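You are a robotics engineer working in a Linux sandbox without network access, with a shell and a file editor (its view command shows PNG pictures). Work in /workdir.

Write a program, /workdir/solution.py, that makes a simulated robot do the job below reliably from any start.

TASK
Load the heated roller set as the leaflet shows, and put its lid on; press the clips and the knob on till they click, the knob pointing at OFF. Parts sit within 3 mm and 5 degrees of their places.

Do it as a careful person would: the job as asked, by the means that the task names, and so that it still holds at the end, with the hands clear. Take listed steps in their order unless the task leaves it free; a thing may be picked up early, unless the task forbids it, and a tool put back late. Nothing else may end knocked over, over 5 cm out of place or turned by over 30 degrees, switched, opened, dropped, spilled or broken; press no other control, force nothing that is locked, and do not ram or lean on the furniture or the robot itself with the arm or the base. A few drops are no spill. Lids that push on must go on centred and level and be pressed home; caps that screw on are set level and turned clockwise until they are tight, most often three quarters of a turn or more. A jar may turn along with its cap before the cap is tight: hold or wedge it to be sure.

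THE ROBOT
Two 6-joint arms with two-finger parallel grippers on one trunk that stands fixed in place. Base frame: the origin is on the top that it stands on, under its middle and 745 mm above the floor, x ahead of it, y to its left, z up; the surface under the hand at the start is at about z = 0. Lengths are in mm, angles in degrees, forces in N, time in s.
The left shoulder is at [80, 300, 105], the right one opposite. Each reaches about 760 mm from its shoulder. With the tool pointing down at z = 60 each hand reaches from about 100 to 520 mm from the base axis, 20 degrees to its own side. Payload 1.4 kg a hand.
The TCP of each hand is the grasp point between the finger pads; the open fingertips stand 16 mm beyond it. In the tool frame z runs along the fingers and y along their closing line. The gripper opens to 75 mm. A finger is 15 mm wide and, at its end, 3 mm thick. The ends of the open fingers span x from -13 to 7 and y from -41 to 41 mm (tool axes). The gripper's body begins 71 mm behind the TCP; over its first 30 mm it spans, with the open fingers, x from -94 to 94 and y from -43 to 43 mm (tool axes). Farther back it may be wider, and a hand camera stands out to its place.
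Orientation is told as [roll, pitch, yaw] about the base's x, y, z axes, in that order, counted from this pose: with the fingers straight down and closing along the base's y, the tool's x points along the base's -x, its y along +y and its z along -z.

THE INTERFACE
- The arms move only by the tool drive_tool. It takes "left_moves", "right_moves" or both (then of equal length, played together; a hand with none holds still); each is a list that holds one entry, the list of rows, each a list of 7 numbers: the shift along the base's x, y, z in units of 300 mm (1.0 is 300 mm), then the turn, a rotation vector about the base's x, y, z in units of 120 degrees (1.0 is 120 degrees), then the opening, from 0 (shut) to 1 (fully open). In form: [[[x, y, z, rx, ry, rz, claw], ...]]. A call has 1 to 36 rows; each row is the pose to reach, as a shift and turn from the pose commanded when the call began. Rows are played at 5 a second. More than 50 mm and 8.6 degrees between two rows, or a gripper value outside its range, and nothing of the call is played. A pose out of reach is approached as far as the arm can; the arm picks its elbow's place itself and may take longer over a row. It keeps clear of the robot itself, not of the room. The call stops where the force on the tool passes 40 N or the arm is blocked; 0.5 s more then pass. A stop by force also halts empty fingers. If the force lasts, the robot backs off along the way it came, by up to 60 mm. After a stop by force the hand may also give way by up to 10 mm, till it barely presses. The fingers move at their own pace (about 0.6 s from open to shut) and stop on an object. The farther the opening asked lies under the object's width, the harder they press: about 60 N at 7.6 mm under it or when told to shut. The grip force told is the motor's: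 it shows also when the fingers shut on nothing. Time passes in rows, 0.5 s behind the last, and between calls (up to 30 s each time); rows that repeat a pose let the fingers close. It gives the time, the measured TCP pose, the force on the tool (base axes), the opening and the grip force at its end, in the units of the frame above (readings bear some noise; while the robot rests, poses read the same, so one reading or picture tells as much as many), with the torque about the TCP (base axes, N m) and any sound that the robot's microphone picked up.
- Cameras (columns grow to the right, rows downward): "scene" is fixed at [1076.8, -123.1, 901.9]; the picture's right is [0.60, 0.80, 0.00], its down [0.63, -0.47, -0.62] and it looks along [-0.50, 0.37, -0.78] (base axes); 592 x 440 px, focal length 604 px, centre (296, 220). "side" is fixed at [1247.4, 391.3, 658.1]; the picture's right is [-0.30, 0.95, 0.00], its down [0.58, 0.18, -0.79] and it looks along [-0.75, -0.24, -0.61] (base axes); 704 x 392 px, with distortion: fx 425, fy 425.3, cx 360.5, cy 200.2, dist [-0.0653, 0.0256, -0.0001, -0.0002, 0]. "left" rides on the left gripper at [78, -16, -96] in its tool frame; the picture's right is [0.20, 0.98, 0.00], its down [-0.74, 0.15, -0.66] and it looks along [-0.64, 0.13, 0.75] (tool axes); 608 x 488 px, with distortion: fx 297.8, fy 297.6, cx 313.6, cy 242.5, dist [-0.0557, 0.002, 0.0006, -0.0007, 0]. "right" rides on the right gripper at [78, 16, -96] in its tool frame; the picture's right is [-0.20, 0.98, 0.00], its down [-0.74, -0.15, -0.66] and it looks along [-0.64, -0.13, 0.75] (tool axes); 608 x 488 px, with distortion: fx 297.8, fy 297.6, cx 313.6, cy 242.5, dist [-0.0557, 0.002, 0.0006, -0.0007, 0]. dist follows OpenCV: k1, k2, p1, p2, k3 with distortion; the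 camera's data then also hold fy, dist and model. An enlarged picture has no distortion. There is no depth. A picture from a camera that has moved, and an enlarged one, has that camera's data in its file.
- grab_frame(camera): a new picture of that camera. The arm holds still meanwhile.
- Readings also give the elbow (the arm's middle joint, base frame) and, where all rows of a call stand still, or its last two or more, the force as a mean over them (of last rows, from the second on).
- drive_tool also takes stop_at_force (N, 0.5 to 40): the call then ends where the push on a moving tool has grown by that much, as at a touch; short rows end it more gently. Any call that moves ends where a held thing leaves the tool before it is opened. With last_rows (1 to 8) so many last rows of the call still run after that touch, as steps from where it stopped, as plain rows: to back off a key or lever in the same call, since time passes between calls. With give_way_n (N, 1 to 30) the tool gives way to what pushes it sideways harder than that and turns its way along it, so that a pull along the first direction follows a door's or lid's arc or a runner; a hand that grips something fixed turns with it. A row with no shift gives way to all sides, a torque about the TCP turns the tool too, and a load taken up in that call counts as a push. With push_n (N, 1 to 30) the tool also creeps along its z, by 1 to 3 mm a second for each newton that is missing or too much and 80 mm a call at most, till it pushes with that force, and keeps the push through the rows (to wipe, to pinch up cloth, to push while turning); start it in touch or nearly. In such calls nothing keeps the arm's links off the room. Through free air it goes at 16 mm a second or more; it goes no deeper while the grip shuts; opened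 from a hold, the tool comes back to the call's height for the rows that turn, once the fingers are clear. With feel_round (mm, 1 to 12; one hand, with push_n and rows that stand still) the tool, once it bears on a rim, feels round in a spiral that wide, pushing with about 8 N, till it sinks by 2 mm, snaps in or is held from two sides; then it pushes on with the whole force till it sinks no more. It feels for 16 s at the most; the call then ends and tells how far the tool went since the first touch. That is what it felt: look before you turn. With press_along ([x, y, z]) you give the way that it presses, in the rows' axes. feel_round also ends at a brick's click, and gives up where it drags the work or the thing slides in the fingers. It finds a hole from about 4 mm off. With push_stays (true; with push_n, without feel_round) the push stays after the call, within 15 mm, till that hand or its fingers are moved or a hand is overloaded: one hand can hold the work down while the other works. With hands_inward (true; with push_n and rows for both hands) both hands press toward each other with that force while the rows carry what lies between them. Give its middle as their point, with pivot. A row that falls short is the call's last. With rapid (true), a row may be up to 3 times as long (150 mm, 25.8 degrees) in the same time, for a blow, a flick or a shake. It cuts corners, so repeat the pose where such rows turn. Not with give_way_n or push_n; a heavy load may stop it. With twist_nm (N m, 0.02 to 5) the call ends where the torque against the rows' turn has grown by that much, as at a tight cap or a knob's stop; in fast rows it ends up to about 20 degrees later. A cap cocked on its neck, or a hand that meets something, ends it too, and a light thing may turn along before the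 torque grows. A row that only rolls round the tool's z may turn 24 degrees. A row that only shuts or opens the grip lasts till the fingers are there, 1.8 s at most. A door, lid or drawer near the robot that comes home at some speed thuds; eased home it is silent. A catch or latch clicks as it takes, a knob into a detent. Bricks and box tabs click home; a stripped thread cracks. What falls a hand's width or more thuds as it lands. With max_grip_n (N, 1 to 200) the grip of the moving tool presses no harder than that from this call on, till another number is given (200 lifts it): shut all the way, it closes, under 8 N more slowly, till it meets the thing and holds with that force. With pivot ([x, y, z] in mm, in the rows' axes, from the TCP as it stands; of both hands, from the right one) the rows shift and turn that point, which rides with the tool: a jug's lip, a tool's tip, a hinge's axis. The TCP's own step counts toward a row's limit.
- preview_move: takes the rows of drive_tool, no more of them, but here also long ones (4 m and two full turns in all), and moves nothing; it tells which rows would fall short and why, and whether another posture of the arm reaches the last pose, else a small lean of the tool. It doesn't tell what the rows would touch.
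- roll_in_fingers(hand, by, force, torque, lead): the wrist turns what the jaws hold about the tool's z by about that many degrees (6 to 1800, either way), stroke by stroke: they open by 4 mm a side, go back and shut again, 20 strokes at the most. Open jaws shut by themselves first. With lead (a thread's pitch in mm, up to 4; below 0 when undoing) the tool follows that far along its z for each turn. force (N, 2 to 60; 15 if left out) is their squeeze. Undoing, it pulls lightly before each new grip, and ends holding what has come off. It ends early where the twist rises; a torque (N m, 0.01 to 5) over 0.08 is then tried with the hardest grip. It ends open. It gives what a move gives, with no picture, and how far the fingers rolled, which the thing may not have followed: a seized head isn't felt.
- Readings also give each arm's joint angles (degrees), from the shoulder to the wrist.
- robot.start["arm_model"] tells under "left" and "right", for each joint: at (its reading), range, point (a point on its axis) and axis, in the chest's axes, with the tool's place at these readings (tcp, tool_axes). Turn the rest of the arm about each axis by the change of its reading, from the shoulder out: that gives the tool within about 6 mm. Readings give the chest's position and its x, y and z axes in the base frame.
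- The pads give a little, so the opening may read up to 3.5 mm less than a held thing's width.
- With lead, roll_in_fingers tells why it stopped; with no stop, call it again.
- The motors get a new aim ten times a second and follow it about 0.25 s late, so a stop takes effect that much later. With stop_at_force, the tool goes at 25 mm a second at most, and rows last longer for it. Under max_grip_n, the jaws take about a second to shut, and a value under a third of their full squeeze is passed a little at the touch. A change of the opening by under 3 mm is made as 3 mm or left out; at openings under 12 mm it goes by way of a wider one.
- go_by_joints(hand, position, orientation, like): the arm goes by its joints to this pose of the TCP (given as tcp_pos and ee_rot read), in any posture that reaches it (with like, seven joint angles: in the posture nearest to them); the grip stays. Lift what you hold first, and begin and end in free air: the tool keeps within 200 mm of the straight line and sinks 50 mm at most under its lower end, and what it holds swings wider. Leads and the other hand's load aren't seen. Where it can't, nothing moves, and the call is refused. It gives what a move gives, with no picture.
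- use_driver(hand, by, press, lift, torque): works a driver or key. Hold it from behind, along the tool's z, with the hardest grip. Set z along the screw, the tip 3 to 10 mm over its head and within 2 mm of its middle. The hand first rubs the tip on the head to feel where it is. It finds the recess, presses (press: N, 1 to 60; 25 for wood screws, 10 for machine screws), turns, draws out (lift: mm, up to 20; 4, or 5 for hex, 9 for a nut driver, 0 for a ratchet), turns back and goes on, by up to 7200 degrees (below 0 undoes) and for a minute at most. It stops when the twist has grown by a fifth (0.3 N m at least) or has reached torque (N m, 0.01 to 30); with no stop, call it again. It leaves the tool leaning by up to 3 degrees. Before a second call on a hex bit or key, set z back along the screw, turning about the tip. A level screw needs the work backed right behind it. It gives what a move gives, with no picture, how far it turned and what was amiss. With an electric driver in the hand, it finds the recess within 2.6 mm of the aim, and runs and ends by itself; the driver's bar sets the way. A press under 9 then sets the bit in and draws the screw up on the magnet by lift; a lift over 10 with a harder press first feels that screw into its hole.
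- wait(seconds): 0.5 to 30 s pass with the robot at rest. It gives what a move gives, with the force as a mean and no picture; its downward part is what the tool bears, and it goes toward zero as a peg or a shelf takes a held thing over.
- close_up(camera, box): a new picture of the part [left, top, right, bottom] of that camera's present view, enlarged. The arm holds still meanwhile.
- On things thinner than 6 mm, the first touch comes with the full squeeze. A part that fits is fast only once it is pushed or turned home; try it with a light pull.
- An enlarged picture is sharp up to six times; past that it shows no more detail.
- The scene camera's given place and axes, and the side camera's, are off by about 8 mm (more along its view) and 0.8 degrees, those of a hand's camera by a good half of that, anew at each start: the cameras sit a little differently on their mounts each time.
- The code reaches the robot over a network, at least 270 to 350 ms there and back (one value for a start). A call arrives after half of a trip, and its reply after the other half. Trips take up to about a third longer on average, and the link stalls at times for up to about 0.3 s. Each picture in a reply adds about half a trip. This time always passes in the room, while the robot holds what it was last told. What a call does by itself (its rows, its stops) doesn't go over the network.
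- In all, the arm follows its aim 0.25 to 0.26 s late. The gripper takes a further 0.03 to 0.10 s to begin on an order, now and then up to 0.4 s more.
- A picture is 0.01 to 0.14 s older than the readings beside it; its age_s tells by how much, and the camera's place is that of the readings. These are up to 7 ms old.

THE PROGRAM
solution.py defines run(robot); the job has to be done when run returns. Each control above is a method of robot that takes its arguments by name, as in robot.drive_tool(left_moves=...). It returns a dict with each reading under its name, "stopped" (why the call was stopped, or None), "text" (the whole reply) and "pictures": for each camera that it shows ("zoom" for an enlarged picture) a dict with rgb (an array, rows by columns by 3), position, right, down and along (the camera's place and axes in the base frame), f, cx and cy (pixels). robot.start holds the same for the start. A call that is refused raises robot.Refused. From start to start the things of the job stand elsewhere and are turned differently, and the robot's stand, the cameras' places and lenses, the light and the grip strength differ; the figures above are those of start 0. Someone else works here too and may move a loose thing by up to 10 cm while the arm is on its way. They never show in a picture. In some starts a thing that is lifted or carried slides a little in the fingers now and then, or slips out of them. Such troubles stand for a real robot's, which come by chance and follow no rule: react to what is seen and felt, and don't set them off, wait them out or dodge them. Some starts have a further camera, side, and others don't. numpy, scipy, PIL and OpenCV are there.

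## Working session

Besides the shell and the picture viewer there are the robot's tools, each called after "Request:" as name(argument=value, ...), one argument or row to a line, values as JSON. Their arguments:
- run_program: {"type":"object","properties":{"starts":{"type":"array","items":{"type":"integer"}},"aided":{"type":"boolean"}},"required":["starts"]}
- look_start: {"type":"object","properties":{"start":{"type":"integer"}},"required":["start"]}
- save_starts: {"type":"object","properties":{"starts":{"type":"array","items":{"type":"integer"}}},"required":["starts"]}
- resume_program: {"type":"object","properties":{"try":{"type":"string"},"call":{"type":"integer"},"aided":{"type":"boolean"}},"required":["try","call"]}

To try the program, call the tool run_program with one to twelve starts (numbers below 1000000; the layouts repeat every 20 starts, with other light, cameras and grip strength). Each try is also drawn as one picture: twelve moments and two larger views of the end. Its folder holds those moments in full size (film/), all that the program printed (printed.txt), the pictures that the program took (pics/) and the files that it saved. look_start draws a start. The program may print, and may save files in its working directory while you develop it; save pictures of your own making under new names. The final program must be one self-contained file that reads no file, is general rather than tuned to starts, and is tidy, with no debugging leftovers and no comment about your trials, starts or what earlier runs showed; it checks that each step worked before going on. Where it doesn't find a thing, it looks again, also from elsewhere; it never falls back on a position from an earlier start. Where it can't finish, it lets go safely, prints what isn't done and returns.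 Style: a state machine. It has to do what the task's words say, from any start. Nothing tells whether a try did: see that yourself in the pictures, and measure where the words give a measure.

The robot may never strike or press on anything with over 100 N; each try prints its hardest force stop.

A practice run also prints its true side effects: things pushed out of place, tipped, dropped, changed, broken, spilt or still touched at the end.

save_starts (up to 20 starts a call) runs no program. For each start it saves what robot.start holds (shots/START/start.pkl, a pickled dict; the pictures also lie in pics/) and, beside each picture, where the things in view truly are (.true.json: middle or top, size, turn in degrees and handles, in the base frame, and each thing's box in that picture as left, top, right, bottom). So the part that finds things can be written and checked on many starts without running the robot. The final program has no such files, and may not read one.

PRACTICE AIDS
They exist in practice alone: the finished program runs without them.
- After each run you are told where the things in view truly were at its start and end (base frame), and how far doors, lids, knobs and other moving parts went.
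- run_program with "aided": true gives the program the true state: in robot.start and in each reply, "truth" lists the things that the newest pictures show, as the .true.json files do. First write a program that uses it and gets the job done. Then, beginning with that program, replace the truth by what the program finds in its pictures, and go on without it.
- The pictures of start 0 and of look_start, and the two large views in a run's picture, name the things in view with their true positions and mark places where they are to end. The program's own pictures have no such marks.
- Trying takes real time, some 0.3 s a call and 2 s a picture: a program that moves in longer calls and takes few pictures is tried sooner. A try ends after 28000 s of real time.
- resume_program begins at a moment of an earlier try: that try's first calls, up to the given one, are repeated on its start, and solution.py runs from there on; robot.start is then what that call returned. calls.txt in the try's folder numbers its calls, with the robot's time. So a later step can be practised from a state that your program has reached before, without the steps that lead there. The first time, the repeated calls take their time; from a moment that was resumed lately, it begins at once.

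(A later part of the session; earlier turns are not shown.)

Request:
run_program(
  starts=[42,50,33,47,51,44,31,36,52,54,57,59],
  aided=true,
)

```text
start 42: the program ran to its end; ended at 1125 s after 565 calls; force stops 0; side effects: none; picture: runs/029_start42/film.png
truly, at the start (base frame, mm): roller heater middle [548.0, 119.0, 53.0], turned 180.0 degrees; large roller middle [343.0, 260.0, 40.0], turned 180.0 degrees; large roller middle [277.0, 194.0, 40.0], turned 180.0 degrees; large roller middle [211.0, 129.0, 40.0], turned 180.0 degrees; roller lid middle [823.0, 159.0, 57.0], turned -90.0 degrees; large roller middle [343.0, 62.0, 40.0], turned 180.0 degrees; medium roller middle [277.0, 260.0, 40.0], turned 180.0 degrees; medium roller middle [211.0, 195.0, 40.0], turned 180.0 degrees; medium roller middle [343.0, 128.0, 40.0], turned 180.0 degrees; medium roller middle [277.0, 62.0, 40.0], turned 180.0 degrees; small roller middle [211.0, 261.0, 40.0], turned 180.0 degrees; small roller middle [343.0, 194.0, 40.0], turned 180.0 degrees; small roller middle [277.0, 128.0, 40.0], turned 180.0 degrees; small roller middle [211.0, 63.0, 40.0], turned 180.0 degrees; roller clip middle [668.0, 264.0, 27.0], turned -175.0 degrees; roller clip middle [608.0, 264.0, 27.0], turned 172.0 degrees
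truly, at the end (base frame, mm): roller heater middle [548.0, 119.0, 53.0], turned 180.0 degrees; large roller middle [664.0, 67.0, 82.0], turned 171.0 degrees; large roller middle [559.0, 68.0, 82.0], turned 148.0 degrees; large roller middle [507.0, 68.0, 82.0], turned -122.0 degrees; roller lid middle [585.0, 118.0, 99.0], turned 0.0 degrees; large roller middle [611.0, 68.0, 82.0], turned 148.0 degrees; medium roller middle [664.0, 119.0, 82.0], turned -169.0 degrees; medium roller middle [559.0, 119.0, 82.0], turned 127.0 degrees; medium roller middle [508.0, 119.0, 82.0], turned 168.0 degrees; medium roller middle [612.0, 120.0, 82.0], turned 161.0 degrees; small roller middle [508.0, 172.0, 82.0], turned 114.0 degrees; small roller middle [560.0, 171.0, 82.0], turned 168.0 degrees; small roller middle [612.0, 171.0, 82.0], turned -147.0 degrees; small roller middle [664.0, 171.0, 82.0], turned -142.0 degrees; roller clip middle [430.0, 150.0, 69.0], turned -179.0 degrees; roller clip middle [430.0, 116.0, 69.0], turned -179.0 degrees
t 1125.3 troubles ['left 0']

start 50: the program ran to its end; ended at 1156 s after 557 calls; force stops 0; side effects: none; picture: runs/029_start50/film.png
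truly, at the start (base frame, mm): roller heater middle [554.0, 125.0, 53.0], turned -179.0 degrees; large roller middle [347.0, 262.0, 40.0], turned -179.0 degrees; large roller middle [282.0, 195.0, 40.0], turned -179.0 degrees; large roller middle [216.0, 128.0, 40.0], turned -179.0 degrees; roller lid middle [828.0, 169.0, 57.0], turned -89.0 degrees; large roller middle [349.0, 64.0, 40.0], turned -179.0 degrees; medium roller middle [281.0, 261.0, 40.0], turned -179.0 degrees; medium roller middle [216.0, 194.0, 40.0], turned -179.0 degrees; medium roller middle [348.0, 130.0, 40.0], turned -179.0 degrees; medium roller middle [283.0, 63.0, 40.0], turned -179.0 degrees; small roller middle [215.0, 260.0, 40.0], turned -179.0 degrees; small roller middle [347.0, 196.0, 40.0], turned -179.0 degrees; small roller middle [282.0, 129.0, 40.0], turned -179.0 degrees; small roller middle [217.0, 62.0, 40.0], turned -179.0 degrees; roller clip middle [671.0, 271.0, 27.0], turned -174.0 degrees; roller clip middle [611.0, 271.0, 27.0], turned 173.0 degrees
truly, at the end (base frame, mm): roller heater middle [543.0, 98.0, 53.0], turned -180.0 degrees; large roller middle [660.0, 46.0, 82.0], turned -157.0 degrees; large roller middle [607.0, 46.0, 82.0], turned 147.0 degrees; large roller middle [503.0, 46.0, 82.0], turned -133.0 degrees; roller lid middle [580.0, 97.0, 99.0], turned 0.0 degrees; large roller middle [555.0, 47.0, 82.0], turned 143.0 degrees; medium roller middle [660.0, 98.0, 82.0], turned -130.0 degrees; medium roller middle [504.0, 98.0, 82.0], turned -117.0 degrees; medium roller middle [555.0, 98.0, 82.0], turned -132.0 degrees; medium roller middle [608.0, 97.0, 82.0], turned 145.0 degrees; small roller middle [503.0, 150.0, 82.0], turned -139.0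 degrees; small roller middle [555.0, 150.0, 82.0], turned 163.0 degrees; small roller middle [659.0, 150.0, 82.0], turned -169.0 degrees; small roller middle [607.0, 150.0, 82.0], turned -137.0 degrees; roller clip middle [425.0, 128.0, 69.0], turned -179.0 degrees; roller clip middle [425.0, 94.0, 69.0], turned -179.0 degrees
t 1156.0 troubles ['the heater is not where it was', 'left 0']

start 33: the program ran to its end; ended at 613 s after 290 calls; force stops 0; side effects: none; picture: runs/029_start33/film.png
truly, at the start (base frame, mm): roller heater middle [550.0, 142.0, 53.0], turned 180.0 degrees; large roller middle [345.0, 282.0, 40.0], turned -180.0 degrees; large roller middle [279.0, 216.0, 40.0], turned 180.0 degrees; large roller middle [213.0, 150.0, 40.0], turned 180.0 degrees; roller lid middle [825.0, 182.0, 57.0], turned -90.0 degrees; large roller middle [345.0, 84.0, 40.0], turned 180.0 degrees; medium roller middle [279.0, 282.0, 40.0], turned -180.0 degrees; medium roller middle [213.0, 216.0, 40.0], turned 180.0 degrees; medium roller middle [345.0, 150.0, 40.0], turned 180.0 degrees; medium roller middle [279.0, 84.0, 40.0], turned 180.0 degrees; small roller middle [213.0, 282.0, 40.0], turned -180.0 degrees; small roller middle [345.0, 216.0, 40.0], turned 180.0 degrees; small roller middle [279.0, 150.0, 40.0], turned 180.0 degrees; small roller middle [213.0, 84.0, 40.0], turned 180.0 degrees; roller clip middle [670.0, 287.0, 27.0], turned -175.0 degrees; roller clip middle [610.0, 287.0, 27.0], turned 172.0 degrees
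truly, at the end (base frame, mm): roller heater middle [550.0, 142.0, 53.0], turned -180.0 degrees; large roller middle [666.0, 90.0, 82.0], turned -117.0 degrees; large roller middle [614.0, 90.0, 82.0], turned 161.0 degrees; large roller middle [360.0, 281.0, 40.0], turned 126.0 degrees; roller lid middle [792.0, 267.0, 57.0], turned -90.0 degrees; large roller middle [562.0, 90.0, 82.0], turned 146.0 degrees; medium roller middle [279.0, 282.0, 40.0], turned -180.0 degrees; medium roller middle [213.0, 216.0, 40.0], turned 180.0 degrees; medium roller middle [345.0, 150.0, 40.0], turned 180.0 degrees; medium roller middle [279.0, 84.0, 40.0], turned 180.0 degrees; small roller middle [213.0, 282.0, 40.0], turned -180.0 degrees; small roller middle [345.0, 216.0, 40.0], turned 180.0 degrees; small roller middle [279.0, 150.0, 40.0], turned 180.0 degrees; small roller middle [213.0, 84.0, 40.0], turned 180.0 degrees; roller clip middle [670.0, 287.0, 27.0], turned -175.0 degrees; roller clip middle [610.0, 287.0, 27.0], turned 172.0 degrees
t 612.5 troubles ['the arm was stopped: stopped in row 6 (left ', 'the large roller is not where it was', 'the hand does not come to its place', 'the hand does not come to its place', 'the hand does not come to its place', 'the hand does not come to its place', 'the hand does not come to its place', 'the hand does not come to its place', 'the hand does not come to its place', 'the hand does not come to its place', 'the hand does not come to its place', 'the hand does not come to its place', 'left 16']

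start 47: the program ran to its end; ended at 1177 s after 586 calls; force stops 0; side effects: none; picture: runs/029_start47/film.png
truly, at the start (base frame, mm): roller heater middle [551.0, 112.0, 53.0], turned 180.0 degrees; large roller middle [347.0, 253.0, 40.0], turned 180.0 degrees; large roller middle [280.0, 187.0, 40.0], turned 180.0 degrees; large roller middle [214.0, 121.0, 40.0], turned 180.0 degrees; roller lid middle [826.0, 151.0, 57.0], turned -90.0 degrees; large roller middle [346.0, 55.0, 40.0], turned 180.0 degrees; medium roller middle [281.0, 253.0, 40.0], turned 180.0 degrees; medium roller middle [214.0, 187.0, 40.0], turned 180.0 degrees; medium roller middle [346.0, 121.0, 40.0], turned 180.0 degrees; medium roller middle [280.0, 55.0, 40.0], turned 180.0 degrees; small roller middle [215.0, 253.0, 40.0], turned 180.0 degrees; small roller middle [346.0, 187.0, 40.0], turned 180.0 degrees; small roller middle [280.0, 121.0, 40.0], turned 180.0 degrees; small roller middle [214.0, 55.0, 40.0], turned 180.0 degrees; roller clip middle [672.0, 257.0, 27.0], turned -175.0 degrees; roller clip middle [612.0, 257.0, 27.0], turned 172.0 degrees
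truly, at the end (base frame, mm): roller heater middle [557.0, 93.0, 53.0], turned 180.0 degrees; large roller middle [672.0, 40.0, 82.0], turned 179.0 degrees; large roller middle [569.0, 41.0, 82.0], turned 140.0 degrees; large roller middle [517.0, 41.0, 82.0], turned -76.0 degrees; roller lid middle [596.0, 93.0, 99.0], turned 0.0 degrees; large roller middle [620.0, 40.0, 82.0], turned 153.0 degrees; medium roller middle [673.0, 92.0, 82.0], turned -124.0 degrees; medium roller middle [517.0, 94.0, 82.0], turned -118.0 degrees; medium roller middle [621.0, 92.0, 82.0], turned -116.0 degrees; medium roller middle [569.0, 93.0, 82.0], turned 146.0 degrees; small roller middle [517.0, 145.0, 82.0], turned -102.0 degrees; small roller middle [570.0, 145.0, 82.0], turned 169.0 degrees; small roller middle [673.0, 144.0, 82.0], turned -159.0 degrees; small roller middle [621.0, 144.0, 82.0], turned -124.0 degrees; roller clip middle [440.0, 124.0, 69.0], turned 180.0 degrees; roller clip middle [439.0, 90.0, 69.0], turned 179.0 degrees
t 1176.4 troubles ['the heater is not where it was', 'the hand does not come to its place', 'left 0']

start 51: the program ran to its end; ended at 1881 s after 769 calls; force stops 0; side effects: hr lid on the floor; picture: runs/029_start51/film.png
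truly, at the start (base frame, mm): roller heater middle [552.0, 132.0, 53.0], turned 178.0 degrees; large roller middle [351.0, 277.0, 40.0], turned 178.0 degrees; large roller middle [283.0, 213.0, 40.0], turned 178.0 degrees; large roller middle [215.0, 149.0, 40.0], turned 178.0 degrees; roller lid middle [828.0, 164.0, 57.0], turned -92.0 degrees; large roller middle [345.0, 79.0, 40.0], turned 178.0 degrees; medium roller middle [285.0, 279.0, 40.0], turned 178.0 degrees; medium roller middle [217.0, 215.0, 40.0], turned 178.0 degrees; medium roller middle [347.0, 145.0, 40.0], turned 178.0 degrees; medium roller middle [279.0, 81.0, 40.0], turned 178.0 degrees; small roller middle [219.0, 280.0, 40.0], turned 178.0 degrees; small roller middle [349.0, 211.0, 40.0], turned 178.0 degrees; small roller middle [281.0, 147.0, 40.0], turned 178.0 degrees; small roller middle [213.0, 83.0, 40.0], turned 178.0 degrees; roller clip middle [676.0, 273.0, 27.0], turned -177.0 degrees; roller clip middle [616.0, 275.0, 27.0], turned 170.0 degrees
truly, at the end (base frame, mm): roller heater middle [552.0, 132.0, 53.0], turned 179.0 degrees; large roller middle [666.0, 76.0, 82.0], turned -148.0 degrees; large roller middle [510.0, 81.0, 82.0], turned 134.0 degrees; large roller middle [615.0, 78.0, 82.0], turned -126.0 degrees; roller lid middle [376.0, 1080.0, -696.0], turned -67.0 degrees; large roller middle [562.0, 79.0, 82.0], turned 140.0 degrees; medium roller middle [563.0, 131.0, 82.0], turned 150.0 degrees; medium roller middle [668.0, 129.0, 82.0], turned 122.0 degrees; medium roller middle [511.0, 133.0, 82.0], turned 168.0 degrees; medium roller middle [616.0, 130.0, 82.0], turned -106.0 degrees; small roller middle [513.0, 185.0, 82.0], turned 127.0 degrees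; small roller middle [617.0, 181.0, 82.0], turned -172.0 degrees; small roller middle [668.0, 181.0, 82.0], turned -171.0 degrees; small roller middle [564.0, 183.0, 82.0], turned -131.0 degrees; roller clip middle [435.0, 165.0, 69.0], turned 180.0 degrees; roller clip middle [434.0, 131.0, 69.0], turned 179.0 degrees
t 1880.5 troubles ['the hand does not come to its place', 'no lid was found', 'no lid was found', 'no lid was found', 'no lid was found', 'no lid was found', 'no lid was found', 'no lid was found', 'no lid was found', 'no lid was found', 'no lid was found', 'no lid was found', 'no lid was found', 'no lid was found', 'left 1']

start 44: the program ran to its end; ended at 1114 s after 549 calls; force stops 0; side effects: none; picture: runs/029_start44/film.png
truly, at the start (base frame, mm): roller heater middle [553.0, 117.0, 53.0], turned -178.0 degrees; large roller middle [343.0, 249.0, 40.0], turned -178.0 degrees; large roller middle [280.0, 180.0, 40.0], turned -178.0 degrees; large roller middle [216.0, 112.0, 40.0], turned -178.0 degrees; roller lid middle [827.0, 167.0, 57.0], turned -88.0 degrees; large roller middle [351.0, 51.0, 40.0], turned -178.0 degrees; medium roller middle [277.0, 246.0, 40.0], turned -178.0 degrees; medium roller middle [214.0, 178.0, 40.0], turned -178.0 degrees; medium roller middle [348.0, 117.0, 40.0], turned -178.0 degrees; medium roller middle [285.0, 48.0, 40.0], turned -178.0 degrees; small roller middle [211.0, 244.0, 40.0], turned -178.0 degrees; small roller middle [346.0, 183.0, 40.0], turned -178.0 degrees; small roller middle [282.0, 114.0, 40.0], turned -178.0 degrees; small roller middle [219.0, 46.0, 40.0], turned -178.0 degrees; roller clip middle [668.0, 266.0, 27.0], turned -173.0 degrees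; roller clip middle [608.0, 264.0, 27.0], turned 174.0 degrees
truly, at the end (base frame, mm): roller heater middle [553.0, 117.0, 53.0], turned -178.0 degrees; large roller middle [619.0, 67.0, 82.0], turned -109.0 degrees; large roller middle [515.0, 63.0, 82.0], turned 149.0 degrees; large roller middle [671.0, 69.0, 82.0], turned -166.0 degrees; roller lid middle [591.0, 117.0, 99.0], turned 2.0 degrees; large roller middle [567.0, 65.0, 82.0], turned 126.0 degrees; medium roller middle [669.0, 121.0, 82.0], turned -120.0 degrees; medium roller middle [514.0, 115.0, 82.0], turned -106.0 degrees; medium roller middle [565.0, 117.0, 82.0], turned -118.0 degrees; medium roller middle [617.0, 120.0, 82.0], turned 145.0 degrees; small roller middle [511.0, 168.0, 82.0], turned 118.0 degrees; small roller middle [563.0, 169.0, 82.0], turned -167.0 degrees; small roller middle [615.0, 171.0, 82.0], turned -151.0 degrees; small roller middle [667.0, 173.0, 82.0], turned -132.0 degrees; roller clip middle [434.0, 142.0, 69.0], turned -178.0 degrees; roller clip middle [435.0, 108.0, 69.0], turned -177.0 degrees
t 1113.5 troubles ['the hand does not come to its place', 'left 0']

start 31: the program ran to its end; ended at 1915 s after 783 calls; force stops 0; side effects: hr lid on the floor; picture: runs/029_start31/film.png
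truly, at the start (base frame, mm): roller heater middle [552.0, 132.0, 53.0], turned 178.0 degrees; large roller middle [351.0, 277.0, 40.0], turned 178.0 degrees; large roller middle [283.0, 213.0, 40.0], turned 178.0 degrees; large roller middle [215.0, 149.0, 40.0], turned 178.0 degrees; roller lid middle [828.0, 164.0, 57.0], turned -92.0 degrees; large roller middle [345.0, 79.0, 40.0], turned 178.0 degrees; medium roller middle [285.0, 279.0, 40.0], turned 178.0 degrees; medium roller middle [217.0, 215.0, 40.0], turned 178.0 degrees; medium roller middle [347.0, 145.0, 40.0], turned 178.0 degrees; medium roller middle [279.0, 81.0, 40.0], turned 178.0 degrees; small roller middle [219.0, 280.0, 40.0], turned 178.0 degrees; small roller middle [349.0, 211.0, 40.0], turned 178.0 degrees; small roller middle [281.0, 147.0, 40.0], turned 178.0 degrees; small roller middle [213.0, 83.0, 40.0], turned 178.0 degrees; roller clip middle [676.0, 273.0, 27.0], turned -177.0 degrees; roller clip middle [616.0, 275.0, 27.0], turned 170.0 degrees
truly, at the end (base frame, mm): roller heater middle [552.0, 132.0, 53.0], turned 178.0 degrees; large roller middle [666.0, 76.0, 82.0], turned -165.0 degrees; large roller middle [511.0, 81.0, 82.0], turned 146.0 degrees; large roller middle [562.0, 79.0, 82.0], turned -121.0 degrees; roller lid middle [155.0, 783.0, -697.0], turned -115.0 degrees; large roller middle [614.0, 78.0, 82.0], turned 141.0 degrees; medium roller middle [563.0, 131.0, 82.0], turned 162.0 degrees; medium roller middle [668.0, 128.0, 82.0], turned 121.0 degrees; medium roller middle [513.0, 133.0, 82.0], turned -173.0 degrees; medium roller middle [616.0, 130.0, 82.0], turned -105.0 degrees; small roller middle [513.0, 184.0, 82.0], turned 147.0 degrees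; small roller middle [668.0, 180.0, 82.0], turned 122.0 degrees; small roller middle [617.0, 181.0, 82.0], turned -156.0 degrees; small roller middle [566.0, 183.0, 82.0], turned -149.0 degrees; roller clip middle [435.0, 165.0, 69.0], turned 178.0 degrees; roller clip middle [434.0, 131.0, 69.0], turned 178.0 degrees
t 1914.9 troubles ['the hand does not come to its place', 'no lid was found', 'no lid was found', 'no lid was found', 'no lid was found', 'no lid was found', 'no lid was found', 'no lid was found', 'no lid was found', 'no lid was found', 'no lid was found', 'no lid was found', 'no lid was found', 'no lid was found', 'left 1']

start 36: the program ran to its end; ended at 1508 s after 655 calls; force stops 0; side effects: none; picture: runs/029_start36/film.png
truly, at the start (base frame, mm): roller heater middle [550.0, 142.0, 53.0], turned 180.0 degrees; large roller middle [345.0, 282.0, 40.0], turned -180.0 degrees; large roller middle [279.0, 216.0, 40.0], turned 180.0 degrees; large roller middle [213.0, 150.0, 40.0], turned 180.0 degrees; roller lid middle [825.0, 182.0, 57.0], turned -90.0 degrees; large roller middle [345.0, 84.0, 40.0], turned 180.0 degrees; medium roller middle [279.0, 282.0, 40.0], turned -180.0 degrees; medium roller middle [213.0, 216.0, 40.0], turned 180.0 degrees; medium roller middle [345.0, 150.0, 40.0], turned 180.0 degrees; medium roller middle [279.0, 84.0, 40.0], turned 180.0 degrees; small roller middle [213.0, 282.0, 40.0], turned -180.0 degrees; small roller middle [345.0, 216.0, 40.0], turned 180.0 degrees; small roller middle [279.0, 150.0, 40.0], turned 180.0 degrees; small roller middle [213.0, 84.0, 40.0], turned 180.0 degrees; roller clip middle [670.0, 287.0, 27.0], turned -175.0 degrees; roller clip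 middle [610.0, 287.0, 27.0], turned 172.0 degrees
truly, at the end (base frame, mm): roller heater middle [550.0, 142.0, 53.0], turned -180.0 degrees; large roller middle [666.0, 89.0, 82.0], turned -180.0 degrees; large roller middle [614.0, 91.0, 82.0], turned 150.0 degrees; large roller middle [563.0, 90.0, 82.0], turned -107.0 degrees; roller lid middle [588.0, 141.0, 99.0], turned 0.0 degrees; large roller middle [511.0, 90.0, 82.0], turned -124.0 degrees; medium roller middle [666.0, 142.0, 82.0], turned -123.0 degrees; medium roller middle [614.0, 142.0, 82.0], turned -111.0 degrees; medium roller middle [510.0, 142.0, 82.0], turned -177.0 degrees; medium roller middle [563.0, 142.0, 82.0], turned -125.0 degrees; small roller middle [511.0, 194.0, 82.0], turned 109.0 degrees; small roller middle [562.0, 194.0, 82.0], turned 177.0 degrees; small roller middle [666.0, 193.0, 82.0], turned -167.0 degrees; small roller middle [614.0, 195.0, 82.0], turned -149.0 degrees; roller clip middle [432.0, 172.0, 69.0], turned -180.0 degrees; roller clip middle [432.0, 138.0, 69.0], turned -179.0 degrees
t 1508.0 troubles ['no lid was found', 'no lid was found', 'no lid was found', 'no lid was found', 'left 0']

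start 52: the program ran to its end; ended at 1155 s after 582 calls; force stops 0; side effects: none; picture: runs/029_start52/film.png
truly, at the start (base frame, mm): roller heater middle [548.0, 119.0, 53.0], turned -179.0 degrees; large roller middle [341.0, 256.0, 40.0], turned -179.0 degrees; large roller middle [276.0, 190.0, 40.0], turned -179.0 degrees; large roller middle [211.0, 123.0, 40.0], turned -179.0 degrees; roller lid middle [823.0, 162.0, 57.0], turned -89.0 degrees; large roller middle [344.0, 58.0, 40.0], turned -179.0 degrees; medium roller middle [275.0, 256.0, 40.0], turned -179.0 degrees; medium roller middle [210.0, 189.0, 40.0], turned -179.0 degrees; medium roller middle [343.0, 124.0, 40.0], turned -179.0 degrees; medium roller middle [278.0, 58.0, 40.0], turned -179.0 degrees; small roller middle [209.0, 255.0, 40.0], turned -179.0 degrees; small roller middle [342.0, 190.0, 40.0], turned -179.0 degrees; small roller middle [277.0, 124.0, 40.0], turned -179.0 degrees; small roller middle [212.0, 57.0, 40.0], turned -179.0 degrees; roller clip middle [666.0, 265.0, 27.0], turned -174.0 degrees; roller clip middle [606.0, 265.0, 27.0], turned 173.0 degrees
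truly, at the end (base frame, mm): roller heater middle [548.0, 119.0, 53.0], turned -179.0 degrees; large roller middle [665.0, 68.0, 82.0], turned -154.0 degrees; large roller middle [613.0, 68.0, 82.0], turned 159.0 degrees; large roller middle [509.0, 66.0, 82.0], turned -131.0 degrees; roller lid middle [585.0, 120.0, 99.0], turned 1.0 degrees; large roller middle [561.0, 67.0, 82.0], turned 140.0 degrees; medium roller middle [664.0, 120.0, 82.0], turned -135.0 degrees; medium roller middle [508.0, 118.0, 82.0], turned -101.0 degrees; medium roller middle [560.0, 119.0, 82.0], turned -131.0 degrees; medium roller middle [612.0, 120.0, 82.0], turned 147.0 degrees; small roller middle [508.0, 170.0, 82.0], turned -101.0 degrees; small roller middle [560.0, 171.0, 82.0], turned -166.0 degrees; small roller middle [663.0, 172.0, 82.0], turned -174.0 degrees; small roller middle [612.0, 172.0, 82.0], turned -138.0 degrees; roller clip middle [430.0, 147.0, 69.0], turned 180.0 degrees; roller clip middle [430.0, 113.0, 69.0], turned -180.0 degrees
t 1154.7 troubles ['the hand does not come to its place', 'a finger landed on the clip', 'left 0']

start 54: the program ran to its end; ended at 1950 s after 795 calls; force stops 0; side effects: none; picture: runs/029_start54/film.png
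truly, at the start (base frame, mm): roller heater middle [550.0, 142.0, 53.0], turned 180.0 degrees; large roller middle [345.0, 282.0, 40.0], turned -180.0 degrees; large roller middle [279.0, 216.0, 40.0], turned 180.0 degrees; large roller middle [213.0, 150.0, 40.0], turned 180.0 degrees; roller lid middle [825.0, 182.0, 57.0], turned -90.0 degrees; large roller middle [345.0, 84.0, 40.0], turned 180.0 degrees; medium roller middle [279.0, 282.0, 40.0], turned -180.0 degrees; medium roller middle [213.0, 216.0, 40.0], turned 180.0 degrees; medium roller middle [345.0, 150.0, 40.0], turned 180.0 degrees; medium roller middle [279.0, 84.0, 40.0], turned 180.0 degrees; small roller middle [213.0, 282.0, 40.0], turned -180.0 degrees; small roller middle [345.0, 216.0, 40.0], turned 180.0 degrees; small roller middle [279.0, 150.0, 40.0], turned 180.0 degrees; small roller middle [213.0, 84.0, 40.0], turned 180.0 degrees; roller clip middle [670.0, 287.0, 27.0], turned -175.0 degrees; roller clip middle [610.0, 287.0, 27.0], turned 172.0 degrees
truly, at the end (base frame, mm): roller heater middle [550.0, 142.0, 53.0], turned -180.0 degrees; large roller middle [665.0, 90.0, 82.0], turned -147.0 degrees; large roller middle [510.0, 90.0, 82.0], turned 142.0 degrees; large roller middle [615.0, 90.0, 82.0], turned -125.0 degrees; roller lid middle [676.0, 122.0, 97.0], turned -92.0 degrees; large roller middle [561.0, 90.0, 82.0], turned 147.0 degrees; medium roller middle [614.0, 142.0, 82.0], turned 146.0 degrees; medium roller middle [666.0, 142.0, 82.0], turned 121.0 degrees; medium roller middle [510.0, 142.0, 82.0], turned -176.0 degrees; medium roller middle [561.0, 142.0, 82.0], turned -115.0 degrees; small roller middle [510.0, 195.0, 82.0], turned 146.0 degrees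; small roller middle [667.0, 194.0, 82.0], turned 168.0 degrees; small roller middle [615.0, 194.0, 82.0], turned -167.0 degrees; small roller middle [562.0, 194.0, 82.0], turned -143.0 degrees; roller clip middle [432.0, 172.0, 69.0], turned -180.0 degrees; roller clip middle [432.0, 138.0, 69.0], turned -180.0 degrees
t 1949.7 troubles ['the hand does not come to its place', 'the clip is not between the fingers as it sh', 'no lid was found', 'no lid was found', 'no lid was found', 'no lid was found', 'no lid was found', 'no lid was found', 'no lid was found', 'no lid was found', 'no lid was found', 'no lid was found', 'no lid was found', 'no lid was found', 'no lid was found', 'left 1']

start 57: the program ran to its end; ended at 1103 s after 541 calls; force stops 0; side effects: none; picture: runs/029_start57/film.png
truly, at the start (base frame, mm): roller heater middle [550.0, 142.0, 53.0], turned 180.0 degrees; large roller middle [345.0, 282.0, 40.0], turned -180.0 degrees; large roller middle [279.0, 216.0, 40.0], turned 180.0 degrees; large roller middle [213.0, 150.0, 40.0], turned 180.0 degrees; roller lid middle [825.0, 182.0, 57.0], turned -90.0 degrees; large roller middle [345.0, 84.0, 40.0], turned 180.0 degrees; medium roller middle [279.0, 282.0, 40.0], turned -180.0 degrees; medium roller middle [213.0, 216.0, 40.0], turned 180.0 degrees; medium roller middle [345.0, 150.0, 40.0], turned 180.0 degrees; medium roller middle [279.0, 84.0, 40.0], turned 180.0 degrees; small roller middle [213.0, 282.0, 40.0], turned -180.0 degrees; small roller middle [345.0, 216.0, 40.0], turned 180.0 degrees; small roller middle [279.0, 150.0, 40.0], turned 180.0 degrees; small roller middle [213.0, 84.0, 40.0], turned 180.0 degrees; roller clip middle [670.0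, 287.0, 27.0], turned -175.0 degrees; roller clip middle [610.0, 287.0, 27.0], turned 172.0 degrees
truly, at the end (base frame, mm): roller heater middle [550.0, 142.0, 53.0], turned -180.0 degrees; large roller middle [666.0, 90.0, 82.0], turned -157.0 degrees; large roller middle [615.0, 90.0, 82.0], turned 145.0 degrees; large roller middle [509.0, 90.0, 82.0], turned 101.0 degrees; roller lid middle [218.0, 52.0, 57.0], turned -60.0 degrees; large roller middle [561.0, 90.0, 82.0], turned 147.0 degrees; medium roller middle [667.0, 142.0, 82.0], turned -124.0 degrees; medium roller middle [510.0, 142.0, 82.0], turned -121.0 degrees; medium roller middle [614.0, 142.0, 82.0], turned -118.0 degrees; medium roller middle [561.0, 142.0, 82.0], turned -146.0 degrees; small roller middle [510.0, 194.0, 82.0], turned 101.0 degrees; small roller middle [614.0, 194.0, 82.0], turned -175.0 degrees; small roller middle [666.0, 193.0, 82.0], turned -162.0 degrees; small roller middle [562.0, 194.0, 82.0], turned -132.0 degrees; roller clip middle [432.0, 172.0, 69.0], turned 179.0 degrees; roller clip middle [432.0, 138.0, 69.0], turned 179.0 degrees
t 1103.0 troubles ['there is no clear way', 'there is no clear way', 'there is no clear way', 'there is no clear way', 'there is no clear way', 'there is no clear way', 'there is no clear way', 'there is no clear way', 'there is no clear way', 'there is no clear way', 'there is no clear way', 'there is no clear way', 'left 1']

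start 59: the program ran to its end; ended at 1100 s after 560 calls; force stops 0; side effects: none; picture: runs/029_start59/film.png
truly, at the start (base frame, mm): roller heater middle [550.0, 142.0, 53.0], turned 180.0 degrees; large roller middle [345.0, 282.0, 40.0], turned -180.0 degrees; large roller middle [279.0, 216.0, 40.0], turned 180.0 degrees; large roller middle [213.0, 150.0, 40.0], turned 180.0 degrees; roller lid middle [825.0, 182.0, 57.0], turned -90.0 degrees; large roller middle [345.0, 84.0, 40.0], turned 180.0 degrees; medium roller middle [279.0, 282.0, 40.0], turned -180.0 degrees; medium roller middle [213.0, 216.0, 40.0], turned 180.0 degrees; medium roller middle [345.0, 150.0, 40.0], turned 180.0 degrees; medium roller middle [279.0, 84.0, 40.0], turned 180.0 degrees; small roller middle [213.0, 282.0, 40.0], turned -180.0 degrees; small roller middle [345.0, 216.0, 40.0], turned 180.0 degrees; small roller middle [279.0, 150.0, 40.0], turned 180.0 degrees; small roller middle [213.0, 84.0, 40.0], turned 180.0 degrees; roller clip middle [670.0, 287.0, 27.0], turned -175.0 degrees; roller clip middle [610.0, 287.0, 27.0], turned 172.0 degrees
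truly, at the end (base frame, mm): roller heater middle [534.0, 116.0, 53.0], turned 179.0 degrees; large roller middle [649.0, 62.0, 82.0], turned 172.0 degrees; large roller middle [544.0, 64.0, 82.0], turned 133.0 degrees; large roller middle [493.0, 65.0, 82.0], turned 94.0 degrees; roller lid middle [573.0, 116.0, 99.0], turned 179.0 degrees; large roller middle [597.0, 63.0, 82.0], turned 147.0 degrees; medium roller middle [650.0, 114.0, 82.0], turned -125.0 degrees; medium roller middle [494.0, 117.0, 82.0], turned -126.0 degrees; medium roller middle [546.0, 116.0, 82.0], turned 176.0 degrees; medium roller middle [598.0, 115.0, 82.0], turned 154.0 degrees; small roller middle [495.0, 169.0, 82.0], turned 98.0 degrees; small roller middle [651.0, 166.0, 82.0], turned -175.0 degrees; small roller middle [599.0, 167.0, 82.0], turned -166.0 degrees; small roller middle [548.0, 168.0, 82.0], turned -131.0 degrees; roller clip middle [417.0, 148.0, 69.0], turned 180.0 degrees; roller clip middle [416.0, 114.0, 69.0], turned 179.0 degrees
t 1099.4 troubles ['the hand does not come to its place', 'left 0']
```

```bash
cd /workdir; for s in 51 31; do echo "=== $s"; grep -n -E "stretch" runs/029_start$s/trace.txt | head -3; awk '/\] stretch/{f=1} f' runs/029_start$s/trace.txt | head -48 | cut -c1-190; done
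```

```text
=== 51
423:[491 978s] stretch
[491 978s] stretch
  look #493 due seen 159.0 0.99 0.7 at [591.3 271.3 204.3] lean 45 heading -15
pinch 746.5738004416953 [240.2 121.7   8. ] 78 -5 11 [ 2.8 68.8 36.2 -0.8 83.4 -3.7] 9.661202375773073 5.014033538906295
  look #495   0.0 0.0 0.0 at [707.7 251.6 191.2] lean 60 heading -10
pinch 748.5959168602218 [242.3 122.1   8.7] 80 -5 11 [ 2.7 68.9 37.7 -4.4 83.3 -3.5] 7.130554879754257 6.497975641648194
pinched [-0.   0.8  0.5]
[497 994s] grasp
[499 998s] carry
[499 998s] set_down
  look #508 due seen 173.0 0.38 3.7 at [487.  140.2 267.5] lean 39 heading -19
    fit lid [607.4 122.1 113.2] 0.06 2.10 moved [0. 0. 0.]
    fit lid [604.4 131.1 113.2] 0.13 2.10 moved [0. 0. 0.]
[508 1019s] choose
[508 1019s] search
  look #510 due seen 208.0 0.88 4.5 at [552.3 294.5 115. ] lean 42 heading -20
SOUND 511 thud, thud
  look #512  seen 40.0 0.75 5.4 at [373.6  50.  113.4] lean 39 heading -20
  look #514 due seen 165.0 0.94 1.1 at [531.9 138.4 199.4] lean 43 heading 1
  look #516 due seen 135.0 0.92 1.5 at [430.4 293.6 136.5] lean 21 heading -37
  look #518  seen 26.0 0.77 2.9 at [297.4 112.9 145.6] lean 11 heading -35
  look #520  seen 32.0 0.78 1.9 at [288.  244.4 144.9] lean 11 heading -36
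  look #522  seen 25.0 1.0 0.4 at [211.5 122.7 145.2] lean 12 heading -55
  look #524   0.0 0.0 0.0 at [210.6 253.  145.5] lean 12 heading -56
  look #526 due seen 231.0 0.86 0.6 at [449.5 100.7 256.7] lean 36 heading -0
search: no lid was found
[526 1082s] recover
[528 1085s] search
  look #530 due seen 214.0 0.86 2.1 at [581.  335.9 116.8] lean 40 heading -55
  look #532 due seen 100.0 0.96 2.9 at [415.8  87.8 131.4] lean 30 heading -70
  look #534 due seen 268.0 0.94 4.6 at [560.9 296.6 206.5] lean 41 heading -36
  look #536 due seen 103.0 0.91 3.7 at [466.9 294.9 109.5] lean 20 heading -86
  look #538  seen 45.0 0.98 1.8 at [318.2 135.4 145.6] lean 10 heading -99
  look #540 due seen 147.0 0.9 5.7 at [300.7 263.4 145. ] lean 10 heading -85
  look #542   0.0 0.0 0.0 at [234.1 138.2 146.4] lean 10 heading -120
  look #544   0.0 0.0 0.0 at [235.8 247.7 112.9] lean 10 heading -115
  look #546 due seen 256.0 0.91 3.9 at [462.3 193.3 257.8] lean 36 heading -35
search: no lid was found
[546 1150s] recover
[548 1154s] search
  look #550 due seen 185.0 0.82 2.8 at [567.1 305.8 128.3] lean 29 heading -42
  look #552 due seen 179.0 0.93 3.3 at [395.1  82.1 170.1] lean 20 heading -55
  look #554 due seen 213.0 0.95 7.3 at [547.6 229.5 218.9] lean 40 heading -20
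  look #556  seen 69.0 0.87 3.1 at [468.7 277.6 107. ] lean 10 heading -75
  look #558 due seen 119.0 0.87 1.6 at [309.4 122.8 148.1] lean 8 heading -69
  look #560  seen 36.0 1.0 1.8 at [303.3 236.1 146.9] lean 0 heading 73
  look #562   4.0 0.0 0.0 at [223.2 111.1 145.2] lean 0 heading -12
  look #564  seen 33.0 0.88 0.8 at [229.7 228.1 109.1] lean 0 heading -3
  look #566 due seen 214.0 0.86 0.5 at [450.8 154.2 259.4] lean 36 heading -20
=== 31
446:[505 1007s] stretch
[505 1007s] stretch
  look #507 due seen 162.0 1.0 0.9 at [590.2 268.9 208.3] lean 45 heading -14
pinch 746.0159416454596 [239.6 120.7   8.5] 78 -10 11 [ 1.7 69.4 34.9  0.1 77.2 -5.6] 11.408841070969999 4.18174172499722
  look #509   0.0 0.0 0.0 at [705.6 248.  196.6] lean 61 heading -16
pinch 746.919743603352 [240.6 122.9   8.9] 78 -5 11 [ 2.8 68.7 36.3 -0.8 83.4 -4.2] 10.297829569149613 4.30890321011017
pinched [1.1 0.1 0.5]
[512 1024s] grasp
[514 1029s] carry
[514 1029s] set_down
  look #522 due seen 163.0 0.69 1.3 at [484.1 141.1 277.5] lean 40 heading -18
    fit lid [601.9 123.3 113.2] 0.18 2.17 moved [0. 0. 0.]
    fit lid [610.9 117.3 113.2] 0.31 2.10 moved [0. 0. 0.]
[522 1048s] choose
[522 1048s] search
  look #524 due seen 208.0 0.72 0.6 at [555.8 295.7 118.6] lean 42 heading -20
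  look #526   43.0 0.33 0.5 at [375.6  52.7 122. ] lean 40 heading -19
  look #528 due seen 144.0 0.72 2.9 at [437.3 293.9 141.9] lean 22 heading -35
  look #530 due seen 164.0 0.73 4.3 at [531.9 138.6 203.6] lean 43 heading 1
  look #532   20.0 0.0 0.0 at [302.5 112.2 146.7] lean 12 heading -36
  look #534   39.0 0.0 0.0 at [293.5 242.4 144.6] lean 12 heading -34
  look #536   28.0 0.0 0.0 at [210.9 122.  146.5] lean 13 heading -55
  look #538   0.0 0.0 0.0 at [215.6 252.2 146.9] lean 12 heading -53
  look #540 due seen 218.0 0.67 9.9 at [448.9 100.  264.7] lean 36 heading 0
search: no lid was found
[540 1107s] recover
[542 1111s] search
  look #544 due seen 202.0 0.75 1.2 at [576.2 338.  118.9] lean 40 heading -54
SOUND 545 thud, thud
  look #546 due seen 91.0 0.92 2.3 at [416.3  87.2 131.5] lean 30 heading -70
  look #548 due seen 96.0 0.85 3.5 at [469.8 297.3 111. ] lean 20 heading -83
  look #550 due seen 265.0 0.94 1.0 at [564.6 296.3 216.2] lean 43 heading -34
  look #552  seen 37.0 0.95 0.9 at [319.2 131.9 145.4] lean 10 heading -98
  look #554 due seen 132.0 0.83 5.9 at [303.1 259.8 146. ] lean 10 heading -82
  look #556   0.0 0.0 0.0 at [236.6 133.9 146. ] lean 10 heading -117
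  look #558   0.0 0.0 0.0 at [235.5 246.8 110.8] lean 10 heading -114
  look #560 due seen 243.0 0.89 3.8 at [463.  190.3 263.8] lean 37 heading -35
search: no lid was found
[560 1175s] recover
[562 1179s] search
  look #564 due seen 194.0 0.91 3.2 at [572.2 304.7 134.5] lean 30 heading -41
  look #566 due seen 166.0 0.93 1.2 at [398.3  79.4 169.1] lean 21 heading -54
  look #568 due seen 72.0 0.79 2.9 at [473.9 278.  113. ] lean 10 heading -67
  look #570 due seen 196.0 0.97 6.2 at [548.6 227.3 227. ] lean 41 heading -19
  look #572 due seen 99.0 0.85 0.9 at [309.7 119.  145.2] lean 8 heading -69
  look #574  seen 31.0 0.97 4.3 at [307.4 235.1 147.2] lean 0 heading 7
  look #576   3.0 0.0 0.0 at [224.7 107.8 147.5] lean 1 heading -86
  look #578  seen 22.0 0.73 3.9 at [231.7 227.  110. ] lean 1 heading -22
  look #580 due seen 218.0 0.91 4.7 at [451.  151.9 262.6] lean 37 heading -20
```

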